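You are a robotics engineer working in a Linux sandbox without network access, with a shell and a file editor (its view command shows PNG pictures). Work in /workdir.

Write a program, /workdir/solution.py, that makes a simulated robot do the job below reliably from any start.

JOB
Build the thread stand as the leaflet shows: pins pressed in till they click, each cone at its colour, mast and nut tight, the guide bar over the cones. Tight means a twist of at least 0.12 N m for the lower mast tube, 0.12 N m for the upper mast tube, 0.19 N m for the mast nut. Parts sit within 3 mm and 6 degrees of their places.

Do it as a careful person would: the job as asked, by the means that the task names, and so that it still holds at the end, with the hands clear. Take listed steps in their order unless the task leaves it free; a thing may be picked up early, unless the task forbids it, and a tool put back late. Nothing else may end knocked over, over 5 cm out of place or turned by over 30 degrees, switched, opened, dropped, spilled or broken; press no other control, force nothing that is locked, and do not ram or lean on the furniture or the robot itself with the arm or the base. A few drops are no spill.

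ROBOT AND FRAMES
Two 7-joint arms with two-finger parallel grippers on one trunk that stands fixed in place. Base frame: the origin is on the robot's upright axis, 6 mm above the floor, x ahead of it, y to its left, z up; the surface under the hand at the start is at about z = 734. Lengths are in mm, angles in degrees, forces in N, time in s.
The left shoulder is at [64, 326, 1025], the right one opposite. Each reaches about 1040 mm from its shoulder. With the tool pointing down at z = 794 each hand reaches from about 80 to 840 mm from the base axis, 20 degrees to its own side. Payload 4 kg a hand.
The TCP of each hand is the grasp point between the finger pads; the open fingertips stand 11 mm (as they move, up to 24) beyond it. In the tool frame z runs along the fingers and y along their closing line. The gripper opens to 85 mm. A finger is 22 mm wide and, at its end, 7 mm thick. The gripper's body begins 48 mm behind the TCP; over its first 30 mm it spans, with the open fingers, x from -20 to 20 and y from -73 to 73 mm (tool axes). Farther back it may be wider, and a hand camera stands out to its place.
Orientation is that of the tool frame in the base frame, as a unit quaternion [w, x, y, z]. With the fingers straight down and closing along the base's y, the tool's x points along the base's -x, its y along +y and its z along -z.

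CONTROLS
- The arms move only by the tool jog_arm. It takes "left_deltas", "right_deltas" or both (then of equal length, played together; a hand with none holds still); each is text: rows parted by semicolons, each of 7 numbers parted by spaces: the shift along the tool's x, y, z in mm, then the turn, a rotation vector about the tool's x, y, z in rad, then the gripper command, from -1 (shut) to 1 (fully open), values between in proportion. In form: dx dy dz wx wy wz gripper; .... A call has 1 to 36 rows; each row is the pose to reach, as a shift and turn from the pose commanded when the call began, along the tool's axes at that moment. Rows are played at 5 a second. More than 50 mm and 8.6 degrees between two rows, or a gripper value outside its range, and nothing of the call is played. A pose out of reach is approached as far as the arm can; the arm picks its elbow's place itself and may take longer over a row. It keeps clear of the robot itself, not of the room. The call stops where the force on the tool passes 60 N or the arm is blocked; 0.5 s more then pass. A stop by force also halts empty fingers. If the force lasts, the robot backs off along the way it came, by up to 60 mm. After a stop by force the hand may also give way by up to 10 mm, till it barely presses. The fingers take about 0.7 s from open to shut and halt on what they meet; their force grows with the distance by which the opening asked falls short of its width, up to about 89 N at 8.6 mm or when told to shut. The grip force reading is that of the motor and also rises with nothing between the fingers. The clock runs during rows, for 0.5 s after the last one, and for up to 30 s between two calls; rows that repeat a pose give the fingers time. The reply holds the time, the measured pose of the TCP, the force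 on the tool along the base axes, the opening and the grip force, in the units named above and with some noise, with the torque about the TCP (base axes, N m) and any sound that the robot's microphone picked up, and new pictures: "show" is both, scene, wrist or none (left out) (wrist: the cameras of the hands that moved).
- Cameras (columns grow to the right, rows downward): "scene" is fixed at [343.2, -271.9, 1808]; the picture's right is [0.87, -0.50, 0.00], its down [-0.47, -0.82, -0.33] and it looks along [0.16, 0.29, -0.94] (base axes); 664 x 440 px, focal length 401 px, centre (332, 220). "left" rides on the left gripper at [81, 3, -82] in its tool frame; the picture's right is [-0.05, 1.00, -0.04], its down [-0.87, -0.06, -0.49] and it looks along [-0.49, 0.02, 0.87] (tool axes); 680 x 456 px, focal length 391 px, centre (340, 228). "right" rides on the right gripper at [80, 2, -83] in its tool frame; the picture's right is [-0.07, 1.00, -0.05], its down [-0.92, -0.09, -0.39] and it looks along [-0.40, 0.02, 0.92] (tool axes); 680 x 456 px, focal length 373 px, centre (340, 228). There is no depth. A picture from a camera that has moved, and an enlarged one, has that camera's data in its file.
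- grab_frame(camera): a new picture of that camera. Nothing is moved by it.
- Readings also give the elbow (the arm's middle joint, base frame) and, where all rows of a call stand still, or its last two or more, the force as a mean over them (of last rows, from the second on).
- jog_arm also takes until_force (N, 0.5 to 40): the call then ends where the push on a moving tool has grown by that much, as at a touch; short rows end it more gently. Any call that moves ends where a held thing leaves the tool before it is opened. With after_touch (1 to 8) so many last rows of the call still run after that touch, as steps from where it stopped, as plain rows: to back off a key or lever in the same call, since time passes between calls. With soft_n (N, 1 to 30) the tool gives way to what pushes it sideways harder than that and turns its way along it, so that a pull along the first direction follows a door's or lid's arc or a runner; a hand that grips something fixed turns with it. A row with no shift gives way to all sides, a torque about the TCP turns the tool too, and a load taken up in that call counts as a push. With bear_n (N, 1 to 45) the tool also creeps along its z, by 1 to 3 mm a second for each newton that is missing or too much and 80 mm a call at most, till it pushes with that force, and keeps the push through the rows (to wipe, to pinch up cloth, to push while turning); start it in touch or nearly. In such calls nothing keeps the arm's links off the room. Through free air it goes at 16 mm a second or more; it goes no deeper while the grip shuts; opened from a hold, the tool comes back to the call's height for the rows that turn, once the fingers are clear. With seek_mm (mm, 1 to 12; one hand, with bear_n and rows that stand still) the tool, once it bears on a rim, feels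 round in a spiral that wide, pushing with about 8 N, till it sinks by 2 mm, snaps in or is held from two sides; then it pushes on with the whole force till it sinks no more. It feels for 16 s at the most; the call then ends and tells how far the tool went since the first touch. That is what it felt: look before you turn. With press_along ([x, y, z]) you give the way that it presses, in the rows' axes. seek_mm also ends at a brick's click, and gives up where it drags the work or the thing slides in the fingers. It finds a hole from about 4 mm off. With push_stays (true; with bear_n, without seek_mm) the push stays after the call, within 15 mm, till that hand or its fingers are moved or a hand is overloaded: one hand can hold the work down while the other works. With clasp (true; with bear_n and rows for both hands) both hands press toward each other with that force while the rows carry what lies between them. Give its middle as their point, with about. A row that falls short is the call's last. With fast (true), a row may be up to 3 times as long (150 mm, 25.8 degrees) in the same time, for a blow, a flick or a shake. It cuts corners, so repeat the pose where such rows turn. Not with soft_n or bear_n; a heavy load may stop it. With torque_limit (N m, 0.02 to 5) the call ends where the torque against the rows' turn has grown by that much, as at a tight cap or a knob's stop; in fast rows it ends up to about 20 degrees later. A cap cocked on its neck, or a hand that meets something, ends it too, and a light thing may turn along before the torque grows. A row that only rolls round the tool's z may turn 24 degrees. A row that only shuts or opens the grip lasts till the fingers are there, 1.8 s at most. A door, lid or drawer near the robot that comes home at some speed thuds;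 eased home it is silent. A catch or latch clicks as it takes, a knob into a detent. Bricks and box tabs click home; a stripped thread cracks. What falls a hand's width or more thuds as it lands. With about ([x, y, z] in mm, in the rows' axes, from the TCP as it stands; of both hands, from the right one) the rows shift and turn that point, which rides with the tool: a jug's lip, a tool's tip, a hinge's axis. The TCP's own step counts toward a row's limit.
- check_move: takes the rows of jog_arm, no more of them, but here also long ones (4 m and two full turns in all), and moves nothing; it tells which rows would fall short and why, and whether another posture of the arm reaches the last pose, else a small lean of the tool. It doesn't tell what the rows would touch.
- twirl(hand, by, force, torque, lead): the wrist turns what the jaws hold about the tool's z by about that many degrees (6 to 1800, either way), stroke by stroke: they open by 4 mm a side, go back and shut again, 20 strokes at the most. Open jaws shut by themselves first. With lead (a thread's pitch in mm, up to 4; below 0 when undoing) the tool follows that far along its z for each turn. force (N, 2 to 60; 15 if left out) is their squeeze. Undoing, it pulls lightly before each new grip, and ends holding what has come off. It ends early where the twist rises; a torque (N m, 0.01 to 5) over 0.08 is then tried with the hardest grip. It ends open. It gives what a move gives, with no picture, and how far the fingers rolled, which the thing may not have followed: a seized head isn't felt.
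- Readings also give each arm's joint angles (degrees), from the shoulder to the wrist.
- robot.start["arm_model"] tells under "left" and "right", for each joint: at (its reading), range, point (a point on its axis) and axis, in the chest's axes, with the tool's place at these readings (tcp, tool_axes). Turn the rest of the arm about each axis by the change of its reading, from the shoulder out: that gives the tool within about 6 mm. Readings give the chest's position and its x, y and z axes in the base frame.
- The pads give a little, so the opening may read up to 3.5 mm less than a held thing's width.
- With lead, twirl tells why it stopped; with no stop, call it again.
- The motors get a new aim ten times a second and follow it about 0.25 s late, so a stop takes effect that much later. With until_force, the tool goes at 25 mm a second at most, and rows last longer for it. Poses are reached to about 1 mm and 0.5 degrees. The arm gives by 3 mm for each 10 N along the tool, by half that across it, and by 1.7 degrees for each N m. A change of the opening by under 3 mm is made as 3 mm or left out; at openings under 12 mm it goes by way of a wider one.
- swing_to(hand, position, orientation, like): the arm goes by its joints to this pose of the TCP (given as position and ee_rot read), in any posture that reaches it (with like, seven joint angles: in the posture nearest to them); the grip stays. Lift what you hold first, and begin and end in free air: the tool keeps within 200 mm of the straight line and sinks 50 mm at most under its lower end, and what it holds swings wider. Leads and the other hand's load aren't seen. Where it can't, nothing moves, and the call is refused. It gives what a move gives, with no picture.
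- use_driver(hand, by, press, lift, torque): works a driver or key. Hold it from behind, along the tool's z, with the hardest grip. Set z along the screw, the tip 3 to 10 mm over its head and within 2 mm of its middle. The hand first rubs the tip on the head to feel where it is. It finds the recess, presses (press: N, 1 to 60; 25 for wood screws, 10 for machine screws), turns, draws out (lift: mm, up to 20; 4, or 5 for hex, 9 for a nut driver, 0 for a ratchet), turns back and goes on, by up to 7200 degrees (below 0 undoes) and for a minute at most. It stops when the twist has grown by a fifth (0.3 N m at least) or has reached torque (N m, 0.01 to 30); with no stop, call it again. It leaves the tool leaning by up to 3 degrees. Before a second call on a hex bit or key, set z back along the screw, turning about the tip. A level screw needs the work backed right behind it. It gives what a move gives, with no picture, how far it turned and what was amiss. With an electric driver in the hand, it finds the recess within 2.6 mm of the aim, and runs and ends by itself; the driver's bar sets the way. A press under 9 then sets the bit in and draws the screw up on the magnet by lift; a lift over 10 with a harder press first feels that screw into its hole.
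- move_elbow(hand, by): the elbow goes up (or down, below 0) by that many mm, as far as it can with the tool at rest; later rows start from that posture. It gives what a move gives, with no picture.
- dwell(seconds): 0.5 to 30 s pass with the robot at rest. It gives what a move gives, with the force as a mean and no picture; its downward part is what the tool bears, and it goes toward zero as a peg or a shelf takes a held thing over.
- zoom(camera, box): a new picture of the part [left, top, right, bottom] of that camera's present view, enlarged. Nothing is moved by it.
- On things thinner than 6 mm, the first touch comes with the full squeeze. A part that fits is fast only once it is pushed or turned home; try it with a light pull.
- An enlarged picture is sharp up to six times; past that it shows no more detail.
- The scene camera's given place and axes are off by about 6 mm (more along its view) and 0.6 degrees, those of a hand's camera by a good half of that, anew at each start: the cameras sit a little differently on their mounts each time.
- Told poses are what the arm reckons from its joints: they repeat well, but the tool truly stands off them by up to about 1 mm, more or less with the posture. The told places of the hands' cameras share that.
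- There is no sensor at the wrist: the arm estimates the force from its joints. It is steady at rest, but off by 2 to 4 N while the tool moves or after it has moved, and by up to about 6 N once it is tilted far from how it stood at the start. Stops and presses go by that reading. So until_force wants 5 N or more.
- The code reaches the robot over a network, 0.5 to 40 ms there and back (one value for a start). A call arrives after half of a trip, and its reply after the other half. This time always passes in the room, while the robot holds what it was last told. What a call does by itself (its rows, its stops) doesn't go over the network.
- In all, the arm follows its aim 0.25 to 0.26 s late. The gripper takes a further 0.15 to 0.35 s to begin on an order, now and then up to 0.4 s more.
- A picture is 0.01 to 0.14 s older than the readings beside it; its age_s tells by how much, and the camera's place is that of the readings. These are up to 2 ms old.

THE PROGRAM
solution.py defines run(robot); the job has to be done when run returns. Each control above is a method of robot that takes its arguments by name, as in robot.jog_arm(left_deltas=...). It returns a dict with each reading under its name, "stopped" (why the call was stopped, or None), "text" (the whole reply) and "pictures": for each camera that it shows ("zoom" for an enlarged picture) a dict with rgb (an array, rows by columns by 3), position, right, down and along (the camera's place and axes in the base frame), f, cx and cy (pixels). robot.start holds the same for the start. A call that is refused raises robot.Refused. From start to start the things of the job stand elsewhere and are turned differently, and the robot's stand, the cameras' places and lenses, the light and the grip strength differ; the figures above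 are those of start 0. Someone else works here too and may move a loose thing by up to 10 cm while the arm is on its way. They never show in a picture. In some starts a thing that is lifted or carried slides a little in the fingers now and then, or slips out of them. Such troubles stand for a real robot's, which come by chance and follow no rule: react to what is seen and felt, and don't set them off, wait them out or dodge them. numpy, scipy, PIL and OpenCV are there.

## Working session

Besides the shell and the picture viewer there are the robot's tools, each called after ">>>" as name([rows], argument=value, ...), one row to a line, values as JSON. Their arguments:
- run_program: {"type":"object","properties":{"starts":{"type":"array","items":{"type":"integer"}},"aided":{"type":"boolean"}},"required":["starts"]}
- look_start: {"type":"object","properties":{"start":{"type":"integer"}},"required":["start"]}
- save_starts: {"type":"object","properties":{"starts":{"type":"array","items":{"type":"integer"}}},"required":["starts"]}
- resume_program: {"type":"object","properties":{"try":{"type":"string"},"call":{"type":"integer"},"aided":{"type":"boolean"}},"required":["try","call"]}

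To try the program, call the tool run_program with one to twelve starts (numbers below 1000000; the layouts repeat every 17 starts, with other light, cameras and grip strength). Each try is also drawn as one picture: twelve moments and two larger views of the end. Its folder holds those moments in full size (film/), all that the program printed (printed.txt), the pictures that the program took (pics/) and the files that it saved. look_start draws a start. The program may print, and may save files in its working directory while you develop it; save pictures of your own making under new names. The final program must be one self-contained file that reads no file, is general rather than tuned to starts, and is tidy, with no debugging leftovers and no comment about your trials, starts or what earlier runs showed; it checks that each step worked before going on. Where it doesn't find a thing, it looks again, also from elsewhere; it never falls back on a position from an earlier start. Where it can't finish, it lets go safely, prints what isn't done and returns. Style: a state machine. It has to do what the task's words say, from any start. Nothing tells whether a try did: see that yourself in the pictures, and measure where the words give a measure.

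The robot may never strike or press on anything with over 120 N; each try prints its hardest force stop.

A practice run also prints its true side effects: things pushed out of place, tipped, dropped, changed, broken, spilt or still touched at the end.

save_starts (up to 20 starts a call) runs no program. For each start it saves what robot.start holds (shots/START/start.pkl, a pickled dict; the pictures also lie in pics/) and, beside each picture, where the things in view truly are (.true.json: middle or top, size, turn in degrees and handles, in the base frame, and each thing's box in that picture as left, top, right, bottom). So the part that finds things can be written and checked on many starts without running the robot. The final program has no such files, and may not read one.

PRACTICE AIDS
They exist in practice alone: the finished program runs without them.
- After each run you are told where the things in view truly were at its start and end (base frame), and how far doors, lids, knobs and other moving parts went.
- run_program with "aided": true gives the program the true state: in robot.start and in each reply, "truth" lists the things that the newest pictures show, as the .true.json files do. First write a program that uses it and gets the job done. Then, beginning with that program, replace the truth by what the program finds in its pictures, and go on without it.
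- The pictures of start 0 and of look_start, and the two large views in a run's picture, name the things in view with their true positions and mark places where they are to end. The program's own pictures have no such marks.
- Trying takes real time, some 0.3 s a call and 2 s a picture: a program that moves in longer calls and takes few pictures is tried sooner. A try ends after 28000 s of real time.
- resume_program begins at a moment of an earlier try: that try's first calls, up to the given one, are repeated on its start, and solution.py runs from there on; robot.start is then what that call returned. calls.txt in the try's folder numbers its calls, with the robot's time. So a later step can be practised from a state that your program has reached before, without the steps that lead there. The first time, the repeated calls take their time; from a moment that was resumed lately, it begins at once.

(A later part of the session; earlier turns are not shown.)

```bash
cd /workdir && ls -la . src dev runs
```

```text
.:
total 56
drwxr-xr-x  9 agent agent  4096 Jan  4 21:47 .
drwxr-xr-x 22 root  root   4096 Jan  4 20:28 ..
drwxr-xr-x  2 agent agent  4096 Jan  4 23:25 dev
drwxr-xr-x  2 agent agent  4096 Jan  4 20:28 pics
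drwxr-xr-x 33 agent agent  4096 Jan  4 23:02 runs
drwxr-xr-x 59 agent agent  4096 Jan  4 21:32 shots
-rw-r--r--  1 agent agent 10825 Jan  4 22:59 solution.py
drwxr-xr-x  2 agent agent  4096 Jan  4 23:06 src
drwxr-xr-x  3 agent agent  4096 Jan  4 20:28 start0
drwxr-xr-x  2 agent agent  4096 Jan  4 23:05 v

dev:
total 156
drwxr-xr-x 2 agent agent  4096 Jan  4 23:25 .
drwxr-xr-x 9 agent agent  4096 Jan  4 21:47 ..
-rw-r--r-- 1 agent agent  1729 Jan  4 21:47 ba.py
-rw-r--r-- 1 agent agent  2250 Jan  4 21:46 cal0.py
-rw-r--r-- 1 agent agent   293 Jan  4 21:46 cal008.pkl
-rw-r--r-- 1 agent agent   436 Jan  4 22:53 ct.py
-rw-r--r-- 1 agent agent  2690 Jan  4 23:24 data.py
-rw-r--r-- 1 agent agent   739 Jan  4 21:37 e1.py
-rw-r--r-- 1 agent agent  1439 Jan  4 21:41 e2.py
-rw-r--r-- 1 agent agent  2106 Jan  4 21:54 e3.py
-rw-r--r-- 1 agent agent  3644 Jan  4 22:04 e4.py
-rw-r--r-- 1 agent agent  2670 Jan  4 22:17 e5.py
-rw-r--r-- 1 agent agent  1648 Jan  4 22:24 e6.py
-rw-r--r-- 1 agent agent   417 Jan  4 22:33 e7.py
-rw-r--r-- 1 agent agent   849 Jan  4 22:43 e8.py
-rw-r--r-- 1 agent agent  1035 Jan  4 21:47 fing.py
-rw-r--r-- 1 agent agent  4580 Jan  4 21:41 lib0.py
-rw-r--r-- 1 agent agent 11654 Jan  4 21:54 lib1.py
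-rwxr-xr-x 1 agent agent   991 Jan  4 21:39 lt.py
-rw-r--r-- 1 agent agent   454 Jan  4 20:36 mont.py
-rw-r--r-- 1 agent agent   175 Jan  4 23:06 par.sh
-rw-r--r-- 1 agent agent  1040 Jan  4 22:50 rec.py
-rw-r--r-- 1 agent agent  1598 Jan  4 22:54 s1.py
-rw-r--r-- 1 agent agent  4228 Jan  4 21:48 shape.py
-rw-r--r-- 1 agent agent  2017 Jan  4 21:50 shape1.py
-rw-r--r-- 1 agent agent  2719 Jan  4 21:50 shape2.py
-rw-r--r-- 1 agent agent   761 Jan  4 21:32 summ.py
-rw-r--r-- 1 agent agent   340 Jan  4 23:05 t1.py
-rw-r--r-- 1 agent agent   865 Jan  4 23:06 t2.py
-rw-r--r-- 1 agent agent  1018 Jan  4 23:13 t3.py
-rw-r--r-- 1 agent agent  1297 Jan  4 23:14 t4.py
-rw-r--r-- 1 agent agent   692 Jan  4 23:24 t5.py
-rw-r--r-- 1 agent agent  2207 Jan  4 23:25 t6.py
-rwxr-xr-x 1 agent agent   636 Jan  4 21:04 tile.py
-rw-r--r-- 1 agent agent  3330 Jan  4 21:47 vis0.py

runs:
total 132
drwxr-xr-x 33 agent agent 4096 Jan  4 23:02 .
drwxr-xr-x  9 agent agent 4096 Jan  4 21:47 ..
drwxr-xr-x  4 agent agent 4096 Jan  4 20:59 003_start4
drwxr-xr-x  4 agent agent 4096 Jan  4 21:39 006_start15
drwxr-xr-x  4 agent agent 4096 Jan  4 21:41 007_start15
drwxr-xr-x  4 agent agent 4096 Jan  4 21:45 008_start15
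drwxr-xr-x  4 agent agent 4096 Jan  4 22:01 009_start15
drwxr-xr-x  4 agent agent 4096 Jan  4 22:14 010_start15
drwxr-xr-x  4 agent agent 4096 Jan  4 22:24 011_start15
drwxr-xr-x  4 agent agent 4096 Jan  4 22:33 012_start15
drwxr-xr-x  4 agent agent 4096 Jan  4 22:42 013_start15
drwxr-xr-x  4 agent agent 4096 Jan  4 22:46 014_start15
drwxr-xr-x  4 agent agent 4096 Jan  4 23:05 015_start18
drwxr-xr-x  4 agent agent 4096 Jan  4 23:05 015_start2
drwxr-xr-x  4 agent agent 4096 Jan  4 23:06 016_start17
drwxr-xr-x  4 agent agent 4096 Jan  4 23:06 016_start20
drwxr-xr-x  4 agent agent 4096 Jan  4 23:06 016_start21
drwxr-xr-x  4 agent agent 4096 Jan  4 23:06 016_start22
drwxr-xr-x  4 agent agent 4096 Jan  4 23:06 016_start23
drwxr-xr-x  4 agent agent 4096 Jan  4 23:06 016_start24
drwxr-xr-x  4 agent agent 4096 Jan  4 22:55 016_start25
drwxr-xr-x  4 agent agent 4096 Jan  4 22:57 016_start26
drwxr-xr-x  4 agent agent 4096 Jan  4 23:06 017_start19
drwxr-xr-x  4 agent agent 4096 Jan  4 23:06 017_start25
drwxr-xr-x  4 agent agent 4096 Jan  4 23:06 017_start26
drwxr-xr-x  4 agent agent 4096 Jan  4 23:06 017_start27
drwxr-xr-x  4 agent agent 4096 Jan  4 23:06 017_start28
drwxr-xr-x  4 agent agent 4096 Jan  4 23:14 017_start29
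drwxr-xr-x  4 agent agent 4096 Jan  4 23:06 017_start30
drwxr-xr-x  4 agent agent 4096 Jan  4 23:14 017_start31
drwxr-xr-x  4 agent agent 4096 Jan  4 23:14 017_start32
drwxr-xr-x  4 agent agent 4096 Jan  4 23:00 017_start33
drwxr-xr-x  4 agent agent 4096 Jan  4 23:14 017_start35

src:
total 48
drwxr-xr-x 2 agent agent 4096 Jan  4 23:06 .
drwxr-xr-x 9 agent agent 4096 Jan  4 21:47 ..
-rw-r--r-- 1 agent agent 2306 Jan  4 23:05 10_geometry.py
-rw-r--r-- 1 agent agent 7248 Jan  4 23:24 20_shapes.py
-rw-r--r-- 1 agent agent 7975 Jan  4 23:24 30_vision.py
-rw-r--r-- 1 agent agent 8998 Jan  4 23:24 35_finding.py
-rw-r--r-- 1 agent agent 5939 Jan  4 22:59 40_arm.py
```

```bash
cd /workdir && cat src/10_geometry.py src/20_shapes.py
```

```text
import functools
import itertools

import cv2
import numpy as np
from scipy import ndimage
from scipy.optimize import least_squares
from scipy.spatial.transform import Rotation

UP = np.array([0.0, 0.0, 1.0])


# ---------------------------------------------------------------- geometry

def norm(v):
    return np.linalg.norm(v, axis=-1)


def unit(v):
    v = np.asarray(v, float)
    return v / np.maximum(norm(v), 1e-9)[..., None]


def dot(a, b):
    return np.einsum("...i,...i->...", a, b)


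def turn(vector):
    """Rotation matrix of a rotation vector in degrees."""
    return Rotation.from_rotvec(np.array(vector, float), degrees=True).as_matrix()


def heading(angle):
    """Level unit vector at an azimuth in degrees."""
    a = np.radians(angle)
    return np.stack([np.cos(a), np.sin(a), np.zeros_like(a)], -1)


def azimuth(v):
    return np.degrees(np.arctan2(v[..., 1], v[..., 0]))


def angle_between(a, b):
    return np.degrees(np.arctan2(norm(np.cross(a, b)), dot(a, b)))


def wrap(angle):
    return (angle + 180.0) % 360.0 - 180.0


def swing(a, b):
    """The shortest rotation that takes direction a to direction b."""
    axis = np.cross(a, b) + 1e-8 * np.cross(a, [0.6, 0.8, 0.0])
    return turn(unit(axis) * angle_between(a, b)[..., None])


class Pose:
    """A frame: its origin p and its axes, the columns of R."""

    def __init__(self, p=(0, 0, 0), R=None):
        self.p = np.array(p, float)
        self.R = np.eye(3) if R is None else np.array(R, float)

    @property
    def axis(self):
        return self.R[:, 2]

    @property
    def tilt(self):
        return angle_between(self.axis, UP)

    def __mul__(self, other):
        return Pose(self.p + self.R @ other.p, self.R @ other.R)

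    def inverse(self):
        return Pose(-self.R.T @ self.p, self.R.T)

    def at(self, local):
        return np.asarray(local, float) @ self.R.T + self.p

    def local(self, points):
        return (np.asarray(points, float) - self.p) @ self.R

    def shifted(self, by):
        return Pose(self.p + by, self.R)

    def turned(self, R, about):
        return Pose(about + R @ (self.p - about), R @ self.R)

    def nudged(self, step):
        """Shifted and turned along its own axes, by mm and degrees."""
        return self * Pose(step[:3], turn(step[3:6]))



# ------------------------------------------------------------------- parts

# Lowest and highest hue (degrees), saturation and value (0 to 1) of each paint.
PAINTS = {
    "red": ((-28, 0.42, 0.15), (21, 1, 1)),
    "yellow": ((28, 0.30, 0.25), (72, 1, 1)),
    "green": ((80, 0.15, 0.10), (180, 1, 1)),
    "blue": ((195, 0.20, 0.15), (265, 1, 1)),
    "brass": ((20, 0.55, 0.15), (65, 1, 1)),
    "steel": ((-60, 0, 0.10), (300, 0.6, 1)),
    "pale": ((-60, 0, 0.5), (300, 0.4, 1)),
    "black": ((-60, 0, 0), (300, 0.4, 0.48)),
}
COLOURS = ("red", "yellow", "green", "blue")

# Sizes of a kit whose pins stand 64 mm apart. Profiles are (radius, height).
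PIN = [(0, 0), (3.7, 0), (3.7, 10.1), (7.2, 10.1), (7.2, 13), (3.8, 13), (3.8, 71.9),
       (1.9, 76.3), (0, 76.3)]
TUBE = [(0, 0), (8.3, 0), (8.3, 4.2), (10.5, 4.2), (10.5, 15.2), (6.3, 15.2), (6.3, 96), (3.8, 96)]
LOWER = TUBE + [(3.8, 104.2), (2.9, 106.3), (0, 106.3)]
UPPER = TUBE + [(3.8, 121), (2.9, 122.6), (0, 122.6)]
HOLDER = [(4.3, 0), (18.4, 0), (18.4, 3.9), (12.9, 3.9), (12.9, 19.5), (8.7, 30.8), (4.3, 30.8)]
CONE = [(13.5, 0), (21.1, 0), (21.1, 4.8), (25.7, 8.5), (17.9, 75.9), (11.5, 77.6),
        (10.4, 85.4), (7.6, 85.4)]
NUT = [(4.2, 0), (8.9, 0), (8.9, 4.3), (13.1, 4.3), (13.1, 13.6), (4.2, 13.6)]
ROW = (-96, -32, 32, 96)
BASE_HEIGHT, BOARD_HEIGHT = 17.3, 8.7


def line(a, b, spacing=4.0):
    """Points along an edge, each with the stretch of the edge that it stands for."""
    a, b = np.array(a, float), np.array(b, float)
    count = int(np.ceil(norm(b - a) / spacing))
    step = (b - a) / count
    return np.c_[a + np.outer(np.arange(count) + 0.5, step), np.tile(step, (count, 1))]


def ring(centre, radius):
    count = int(np.clip(2 * radius, 8, 32))
    out = radius * heading(np.arange(count) * 360 / count)
    return np.c_[centre + out, np.cross(UP, out) * 2 * np.pi / count]


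def rectangle(centre, half_x, half_y, spacing=4.0):
    corners = np.array([(-1, -1, 0), (1, -1, 0), (1, 1, 0), (-1, 1, 0), (-1, -1, 0)])
    corners = centre + corners * [half_x, half_y, 0]
    return np.vstack([line(a, b, spacing) for a, b in itertools.pairwise(corners)])


def sheet(centre, half_x, half_y, spacing=6.0):
    x, y = (np.linspace(-h, h, int(2 * h / spacing) + 2) for h in (half_x, half_y))
    return centre + np.array([(a, b, 0) for a in x for b in y])


class Lathe:
    """A round part. Its frame has z along its axis and its origin in its foot."""

    def __init__(self, name, profile, paint, size):
        self.name = name
        self.r, self.z = size * np.array(profile, float).T
        self.radius, self.length = self.r.max(), self.z.max()
        self.middle = UP * self.length / 2
        self.spots = [(paint, UP * self.length * share) for share in (0.3, 0.5, 0.7)]
        self.normals = unit(np.c_[np.diff(self.z), -np.diff(self.r)])
        corners = np.c_[self.r, 0 * self.r, self.z]
        self.flanks = np.vstack([line(a, b) for a, b, n in zip(corners, corners[1:], self.normals)
                                 if n[0] > 0.5])
        bends = np.diff(np.r_[-180, azimuth(self.normals), 180])
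        self.rims = np.vstack([ring(UP * z, r) for r, z, bend in zip(self.r, self.z, bends)
                               if r > 0 and bend > 30])
        self.skin = np.vstack([self.rims, *(ring(UP * p[2], p[0]) for p in self.flanks)])[:, :3]

    def radius_at(self, z):
        return np.interp(z, self.z + 1e-6 * np.arange(len(self.z)), self.r, 0, 0)

    def edges(self, eye):
        """The outline and the rims that are seen from a point of its frame."""
        r, _, z, dr, _, dz = self.flanks.T
        cosine = (r + dr / dz * (eye[2] - z)) / max(norm(eye[:2]), 1e-6)
        parts = [self.rims]
        for side in (1, -1):
            out = heading(azimuth(eye) + side * np.degrees(np.arccos(np.clip(cosine, -1, 1))))
            flank = np.c_[out[:, :2] * r[:, None], z, out[:, :2] * dr[:, None], dz]
            parts.append(flank[abs(cosine) < 1])
        edges = np.vstack(parts)
        points = edges[:, :3]
        rays = unit(eye - points)
        nearest = -dot(points[:, :2], rays[:, :2]) / (dot(rays[:, :2], rays[:, :2]) + 1e-9)
        levels = np.unique(np.r_[self.z - 0.05, self.z + 0.05])
        ways = np.c_[(levels - points[:, 2:]) / (rays[:, 2:] + 1e-9), nearest, 1 + 0 * nearest]
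        passed = points[:, None] + np.maximum(ways, 0)[..., None] * rays[:, None]
        inside = norm(passed[..., :2]) < self.radius_at(passed[..., 2]) - 0.2
        return edges[~(inside & (ways > 0.5)).any(1)]

    def rest(self, tilt, way, level):
        """Its pose on a level surface, leant one way, with its middle over the origin."""
        R = turn(heading(way + 90.0) * tilt)
        p = -R @ self.middle
        p[2] = level - (self.skin @ R[2]).min()
        return Pose(p, R)

    def lying_tilt(self):
        return min(range(60, 120), key=lambda tilt: self.rest(tilt, 0, 0).at(self.middle)[2])


class Base:
    """The base plate. Its origin is the middle of its top, x runs along the holes."""
    name = "base"

    def __init__(self, size):
        self.middle = np.zeros(3)
        self.half = size * np.array([130.8, 50.3])
        self.holes = size * np.array([(x, -17.5, 0) for x in ROW])
        self.labels = size * np.array([(x, -43.1, 0) for x in ROW])
        self.stud = size * np.array([0, 34.85, 0])
        self.outline = np.vstack([rectangle(self.middle, *self.half, 12),
                                  *(ring(hole, 3.8 * size) for hole in self.holes),
                                  *(rectangle(p, 10.55 * size, 3.3 * size) for p in self.labels)])
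        self.outline[:, 3:] = 4 * unit(self.outline[:, 3:])
        self.spots = [("pale", size * np.array([x, y, 0])) for x in (-115, 115) for y in (-30, 38)]
        self.skin = np.vstack([sheet(self.middle, *self.half), self.stud + UP * 10 * size])

    def edges(self, eye):
        return self.outline

    def rest(self, tilt, way, level):
        return Pose(UP * (level + BASE_HEIGHT), turn(UP * way))


class Bar:
    """The guide bar. Its origin is the foot of its hub, its stem runs along -y."""
    name = "guide bar"

    def __init__(self, size):
        eyelets = [ring((x, -52.3, 11.7), 3.3) for x in ROW]
        beam = rectangle((0, -52.3, 11.7), 108.4, 7.4, 8)
        beam = beam[(abs(beam[:, 0]) > 7) | (beam[:, 1] < -50)]
        stem = [line((x, -45, 11.7), (x, -11, 11.7)) for x in (-6.8, 6.8)]
        hub = [ring(UP * 15.6, 10.6), ring(UP * 15.6, 4.2)]
        self.outline = size * np.vstack([beam, *eyelets, *stem, *hub])
        self.outline[:, 3:] = 4 * unit(self.outline[:, 3:])
        self.middle = size * np.array([0, -35, 7.8])
        spots = [(0, -52.3), (-82, -52.3), (82, -52.3), (0, -15), (-48, -52.3), (48, -52.3), (0, -34)]
        self.spots = [("white", size * np.array([x, y, 11.7])) for x, y in spots]
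        top = self.outline[:, :3]
        self.skin = np.vstack([top, top * [1, 1, -1] + UP * 15.6 * size])

    def edges(self, eye):
        return self.outline

    def rest(self, tilt, way, level):
        R = turn(UP * way) @ turn([tilt, 0, 0])
        p = -R @ self.middle
        p[2] = level - (self.skin @ R[2]).min()
        return Pose(p, R)
```

```bash
cd /workdir && cat src/30_vision.py src/35_finding.py
```

```text
# ------------------------------------------------------------------ vision

def camera_pose(picture):
    axes = np.stack([picture["right"], picture["down"], picture["along"]], 1)
    return Pose(picture["position"], Rotation.from_matrix(axes).as_matrix())


def fingertip(width):
    """How far the fingertips stand beyond the TCP at this opening."""
    return np.sqrt(57.15**2 - (width / 2 - 5.9) ** 2) - 32.85


def finger_boxes(width):
    """One finger, as boxes (lowest corner, highest corner) in the tool's frame."""
    y, z = width / 2, fingertip(width)
    return np.array([[(-11, y, z - 16), (11, y + 7.6, z)],
                     [(-11, y, z - 37), (11, y + 14, z - 16)],
                     [(-19.5, y, z - 57), (19.5, y + 31, z - 37)]])


class View:
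    """A picture from a hand's camera."""

    def __init__(self, arm, picture):
        self.arm, self.tool, self.width = arm, arm.pose, arm.width
        self.rgb, self.told = np.asarray(picture["rgb"], np.uint8), camera_pose(picture)
        self.f, self.centre = picture["f"], np.array([picture["cx"], picture["cy"]]) - 0.5
        self.size = np.array(self.rgb.shape[1::-1])
        self.place_camera()

    def place_camera(self):
        self.camera = self.told.nudged(self.arm.lens_error)
        self.open = np.pad(np.ones(self.size[::-1] - 8, np.uint8), 4)
        for box, side in itertools.product(finger_boxes(self.width), (1, -1)):
            corners = np.array(list(itertools.product(*(box + [[-1], [1]]).T))) * [1, side, 1]
            hull = cv2.convexHull(self.project(self.tool.at(corners)).astype(np.int32))
            cv2.fillConvexPoly(self.open, hull, 0)

    def project(self, points):
        rays = self.camera.local(points)
        return self.centre + self.f * rays[..., :2] / np.maximum(rays[..., 2:], 5)

    def rays(self, pixels):
        return unit(np.c_[(pixels - self.centre) / self.f, np.ones(len(pixels))])

    def shows(self, points):
        u, v = np.moveaxis(np.clip(self.project(points) + 0.5, 0, self.size - 1).astype(int), -1, 0)
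        return self.open[v, u] > 0

    def sees(self, part):
        return self.shows(part.pose.at(part.shape.skin[::7])).mean() > 0.3

    def smooth(self):
        return cv2.GaussianBlur(self.rgb.astype(np.float32), (0, 0), 0.8) + 25

    def grain(self):
        """The way that edges run at each pixel: a vector of their doubled angle, 0 to 1 long."""
        light = np.log(self.smooth)
        gx, gy = (cv2.Sobel(light, -1, *way, scale=0.25) for way in ((1, 0), (0, 1)))
        xx, yy, xy = dot(gx, gx), dot(gy, gy), dot(gx, gy)
        faint = 0.003 + 4 * np.quantile((xx + yy)[::4, ::4], 0.3)
        return np.dstack([xx - yy, 2 * xy]) * (self.open / (xx + yy + faint))[..., None]

    def paints(self):
        """Where each paint may be. White is pale and lighter than what is around it."""
        hsv = cv2.cvtColor((self.smooth - 25).clip(0, 254) / 255, cv2.COLOR_RGB2HSV)
        hsv[..., 0] = (hsv[..., 0] + 60) % 360 - 60
        masks = {paint: cv2.inRange(hsv, *bounds) & self.open for paint, bounds in PAINTS.items()}
        blue = self.smooth[..., 2]
        brush = np.ones((int(self.f / 9),) * 2)
        masks["white"] = masks["pale"] & (blue > 1.12 * cv2.morphologyEx(blue, cv2.MORPH_OPEN, brush))
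        return masks

    def from_above(self, image, grid, level):
        """An image of this view laid onto the cells of a level plane."""
        plane = self.camera.R.T @ np.c_[[0, grid.step, 0], [grid.step, 0, 0],
                                        np.r_[grid.corner, level] - self.camera.p]
        lens = np.c_[[self.f, 0, 0], [0, self.f, 0], [*self.centre, 1]]
        return cv2.warpPerspective(image, lens @ plane, grid.shape[::-1],
                                   flags=cv2.WARP_INVERSE_MAP | cv2.INTER_NEAREST)

    def trace(self, part, screens=()):
        """A part's edges in this picture: points, pixels, normals and lengths."""
        edges = part.shape.edges(part.pose.local(self.camera.p)) * part.size
        points = part.pose.at(edges[:, :3] + part.shape.middle * (1 - part.size))
        pixels = self.project(points)
        along = self.project(points + 0.1 * edges[:, 3:] @ part.pose.R.T) - pixels
        lengths = 10 * norm(along) * self.camera.local(points)[:, 2] / self.f
        for screen in screens:
            lengths = lengths * ~screen.hides(points, self.camera.p)
        return points, pixels, unit(along)[:, ::-1] * [1, -1], lengths

    def probe(self, pixels, normals, reach):
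        """The nearest clear edge along each normal: how far it is, and how well it agrees."""
        count = int(np.clip(2 * reach + 2, 4, 30))
        step = max(1.0, (2 * reach + 2) / count)
        ways = np.arange(-count, count + 1) * step
        spots = pixels[:, None] + ways[:, None] * normals[:, None]
        aside = normals[:, None, ::-1] * [1, -1]
        shades = sum(sample(self.smooth, spots + k * aside) for k in (-1.2, 0, 1.2))
        slopes = norm(shades[:, 2:] - shades[:, :-2])
        a, b, c = slopes[:, :-2], slopes[:, 1:-1], slopes[:, 2:]
        peaks = (b >= a) & (b > c)
        offsets = ways[2:-2] + peaks * step * (a - c) / np.minimum(2 * (a - 2 * b + c), -1e-6)
        agree = peaks * dot(sample(self.grain, spots[:, 2:-2]), doubled(normals)[:, None]).clip(0)
        best = np.arange(len(pixels)), np.argmax(agree * b**0.3 * np.exp(-0.5 * (offsets / reach) ** 2), 1)
        return offsets[best], agree[best]


def sample(image, pixels):
    return cv2.remap(image, np.ascontiguousarray(pixels, np.float32), None, cv2.INTER_LINEAR)


def doubled(normals):
    x, y = normals.T
    return np.c_[x * x - y * y, 2 * x * y]


def calibrate(arms, views):
    """Finds how the cameras truly sit, so that the rays to the same features meet.

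    Returns the points where they meet."""
    sift = cv2.SIFT_create(900, contrastThreshold=0.015, enable_precise_upscale=True)
    features = []
    for view in views:
        keys, marks = sift.detectAndCompute(cv2.cvtColor(view.rgb, cv2.COLOR_RGB2GRAY),
                                            cv2.erode(view.open, np.ones((25, 25))))
        features.append((view.rays(np.array([key.pt for key in keys]).reshape(-1, 2)), marks))
    pairs, rays = [], []
    for i, j in itertools.combinations([k for k, f in enumerate(features) if len(f[0]) > 2], 2):
        for best, second in cv2.BFMatcher().knnMatch(features[i][1], features[j][1], 2):
            if best.distance < 0.72 * second.distance:
                pairs.append((i, j))
                rays.append((features[i][0][best.queryIdx], features[j][0][best.trainIdx]))
    pairs, rays = np.array(pairs), np.array(rays)

    def meet(errors):
        cameras = [v.told.nudged(errors.reshape(2, 6)[arms.index(v.arm)]) for v in views]
        p, q = np.array([c.p for c in cameras])[pairs.T]
        r, s = np.einsum("nkij,nkj->kni", np.array([c.R for c in cameras])[pairs], rays)
        across = np.cross(r, s)
        far_r, far_s = (dot(np.cross(q - p, w), across) / dot(across, across) for w in (s, r))
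        gaps = dot(q - p, unit(across)) / np.hypot(far_r, far_s) * views[0].f
        sound = (np.minimum(far_r, far_s) > 120) & (norm(across) > 0.15)
        return gaps, p + r * far_r[:, None], sound

    spread = np.tile([3, 3, 6, 0.35, 0.35, 0.35], 2)
    errors = np.zeros(12)
    for limit, blur in ((14, 3), (4, 1), (1.5, 0.3)):
        gaps, _, sound = meet(errors)
        keep = sound & (abs(gaps) < limit)
        pairs, rays = pairs[keep], rays[keep]
        errors = least_squares(lambda e: np.r_[meet(e)[0], 0.1 * e / spread], errors,
                               loss="cauchy", f_scale=blur, x_scale=spread).x
    for arm, error in zip(arms, errors.reshape(2, 6)):
        arm.lens_error = error
    for view in views:
        view.place_camera()
    gaps, points, _ = meet(errors)
    return points[abs(gaps) < 0.6]


class Part:
    """A shape at a pose, and how well the pictures bear that out (0 to 1)."""

    def __init__(self, shape, pose):
        self.shape, self.pose, self.score, self.size = shape, pose, 0.0, 1.0

    def nudge(self, change, axes):
        turned = self.pose.turned(turn(axes @ change[3:6]), self.middle)
        self.pose, self.size = turned.shifted(axes @ change[:3]), self.size + change[6]

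    @property
    def middle(self):
        return self.pose.at(self.shape.middle)

    @property
    def skin(self):
        return self.pose.at(self.shape.skin)

    def hides(self, points, eye):
        if not isinstance(self.shape, Lathe):
            return np.zeros(len(points), bool)
        points, rays = self.pose.local(points), unit(eye - points) @ self.pose.R
        ends = np.sort(([0.1, self.shape.length - 0.1] - points[:, 2:]) / (rays[:, 2:] + 1e-9))
        nearest = -dot(points[:, :2], rays[:, :2]) / (dot(rays[:, :2], rays[:, :2]) + 1e-9)
        ways = np.clip(nearest, *ends.T)
        passed = points + ways[:, None] * rays
        return norm(passed[:, :2]) < self.shape.radius_at(passed[:, 2]) + 1.5

    def overlaps(self, other):
        a, b = (np.array([p.pose.at(spot) for _, spot in p.shape.spots]) for p in (self, other))
        girth = sum(np.median(p.shape.r) if isinstance(p.shape, Lathe) else 5 for p in (self, other))
        return norm((a[:, None] - b)[..., :2]).min() < girth


class Misfit:
    """How far the edges in a picture lie from those of a part, in units of the reach."""

    def __init__(self, view, part, reach, screens=()):
        self.points, pixels, normals, lengths = view.trace(part, screens)
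        mm = view.camera.local(self.points)[:, 2].clip(5) / view.f
        span = max(1.0, reach / np.median(mm))
        offsets, agree = view.probe(pixels, normals, span)
        self.table = np.c_[offsets / span, agree, lengths * view.shows(self.points)]
        pull = np.c_[normals, -dot(normals, pixels - view.centre) / view.f] @ view.camera.R.T
        self.pull = pull / (mm * span)[:, None]

    def effects(self, about, axes):
        """How its edges move with a shift, a turn in degrees, and a growth of the part."""
        arms = self.points - about
        twists = np.radians(np.cross(arms, self.pull))
        return np.c_[self.pull @ axes, twists @ axes, dot(arms, self.pull)]


def settle(table, effects, moved):
    """The step that best removes the misfit, and the share of the edges that then fit."""
    misses, agree, lengths = table.T
    step = np.zeros_like(moved)
    for _ in range(8):
        weighted = effects.T * (agree * lengths / (1 + 3 * (misses - effects @ step) ** 2) ** 2)
        step = np.linalg.solve(weighted @ effects + np.eye(len(step)), weighted @ misses - moved)
    return step, lengths @ (agree * np.exp(-(misses - effects @ step) ** 2)) / (lengths.sum() + 30)


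def fit(part, views, reaches, shift, twist=(0, 0, 0), growth=0.0, axes=np.eye(3), screens=()):
    """A copy of the part, moved till its edges lie on those in the pictures.

    It looks for edges within each of the reaches (mm) in turn. Shift and twist (along and
    about the axes) and growth tell how far off the part is likely to be."""
    part = Part(part.shape, part.pose)
    spread, moved = np.r_[shift, twist, growth], np.zeros(7)
    views = [view for view in views if view.sees(part)]
    for reach in reaches if views else ():
        misfits = [Misfit(view, part, reach, screens) for view in views]
        effects = np.vstack([m.effects(part.middle, axes) for m in misfits]) * spread
        step, part.score = settle(np.vstack([m.table for m in misfits]), effects, moved)
        part.nudge(step * spread, axes)
        moved += step
    return part


def refine_lenses(arms, views, parts):
    """Improves the cameras' calibration with the edges of parts that are found."""
    spread = np.r_[np.tile([1, 1, 2, 0.15, 0.15, 0.15, 0], 2),
                   np.tile([2, 2, 2, 1, 1, 1, 0.005], len(parts))]
    moved = np.zeros_like(spread)
    for reach in (2, 1.5, 1, 1):
        tables, effects = [], []
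        for (k, part), view in itertools.product(enumerate(parts), views):
            if view.sees(part):
                misfit = Misfit(view, part, reach)
                block = np.zeros((len(misfit.points), len(parts) + 2, 7))
                block[:, arms.index(view.arm)] = -misfit.effects(view.camera.p, view.camera.R)
                block[:, k + 2] = misfit.effects(part.middle, np.eye(3))
                tables.append(misfit.table)
                effects.append(block.reshape(len(block), -1) * spread)
        step, _ = settle(np.vstack(tables), np.vstack(effects), moved)
        print('%.3f'%_,end=' ')
        moved += step
        changes = (step * spread).reshape(-1, 7)
        for arm, change in zip(arms, changes):
            arm.lens_error = arm.lens_error + change[:6]
        for part, change in zip(parts, changes[2:]):
            part.nudge(change, np.eye(3))
        for view in views:
            view.place_camera()


class Grid:
    """Square cells that cover a rectangle of the table."""

    def __init__(self, corner, far_corner, step=2.0):
        self.corner, self.step = np.array(corner, float), step
        self.shape = tuple(((far_corner - self.corner) / step).astype(int).tolist())

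    def points(self, cells):
        return np.pad(self.corner + self.step * cells, ((0, 0), (0, 1)))

    def read(self, image, points):
        """An image's values at points; 0 outside of it."""
        cells = np.rint((points[..., :2] - self.corner) / self.step).astype(int)
        within = np.clip(cells, 0, np.subtract(self.shape, 1))
        return image[within[..., 0], within[..., 1]] * (within == cells).all(-1)


class Search:
    """Looks for shapes at every cell of a grid, in several pictures at once."""

    def __init__(self, views, grid):
        self.views, self.grid, self.shares = views, grid, {}

    def share(self, paint, level):
        """Which share of the pictures shows this paint at each cell of a level."""
        if (paint, level) not in self.shares:
            seen = sum(v.from_above(v.open, self.grid, level) for v in self.views)
            painted = sum(v.from_above(v.paints[paint], self.grid, level) for v in self.views)
            self.shares[paint, level] = painted / np.maximum(seen, 1.5, dtype=np.float32)
        return self.shares[paint, level]

    def match(self, shape, rest, places):
        """How well the pictures' edges follow a shape's, at places near each other."""
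        centre = places.mean(0)
        support, total = np.zeros((2, len(places)))
        for view in self.views:
            if not view.shows(rest.at(shape.middle) + places[::9]).any():
                continue
            points, _, normals, lengths = view.trace(Part(shape, rest.shifted(centre)))
            marks = np.searchsorted(np.cumsum(lengths), (np.arange(40) + 0.5) / 40 * lengths.sum())
            rays = (view.camera.local(points[marks]).astype(np.float32)
                    + ((places - centre) @ view.camera.R).astype(np.float32)[:, None])
            lens = np.c_[[view.f, 0, 0], [0, view.f, 0], [*view.centre, 1], np.zeros(3)]
            pixels = cv2.perspectiveTransform(rays, lens)
            grain = sample(view.grain, pixels).reshape(len(places), -1)
            support += grain @ doubled(normals[marks]).ravel().astype(np.float32) * lengths.sum() / 40
            total += sample(view.open, pixels).sum(1) * lengths.sum() / 40
        return support / (total + 0.4 * total.max() + 1)

    def guesses(self, shape, rests, count, spots=None):
        """The likeliest poses of a shape that rests in one of the given ways."""
        best, choice = np.zeros(self.grid.shape), np.zeros(self.grid.shape, int)
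        for index, rest in enumerate(rests):
            cells = None
            for paint, spot in spots or shape.spots:
                spot = rest.at(spot)
                share = self.share(paint, 4 * round(spot[2] / 4))
                if cells is None:
                    cells = np.argwhere(share > 0.45) - np.rint(spot[:2] / self.grid.step).astype(int)
                    cells = cells[((cells >= 0) & (cells < self.grid.shape)).all(1)]
                cells = cells[self.grid.read(share, self.grid.points(cells) + spot) > 0.45]
            tiles = cells // 40 @ [1, 1000]
            for tile in np.unique(tiles):
                near = cells[tiles == tile]
                scores = self.match(shape, rest, self.grid.points(near))
                better = scores > best[tuple(near.T)]
                best[tuple(near[better].T)], choice[tuple(near[better].T)] = scores[better], index
        peaks = np.argwhere((best == ndimage.maximum_filter(best, 9)) & (best > 0.08))
        peaks = peaks[np.argsort(-best[tuple(peaks.T)])[:count]]
        self.dbg = best[tuple(peaks.T)]
        return [rests[choice[tuple(cell)]].shifted(place)
                for cell, place in zip(peaks, self.grid.points(peaks))]
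```

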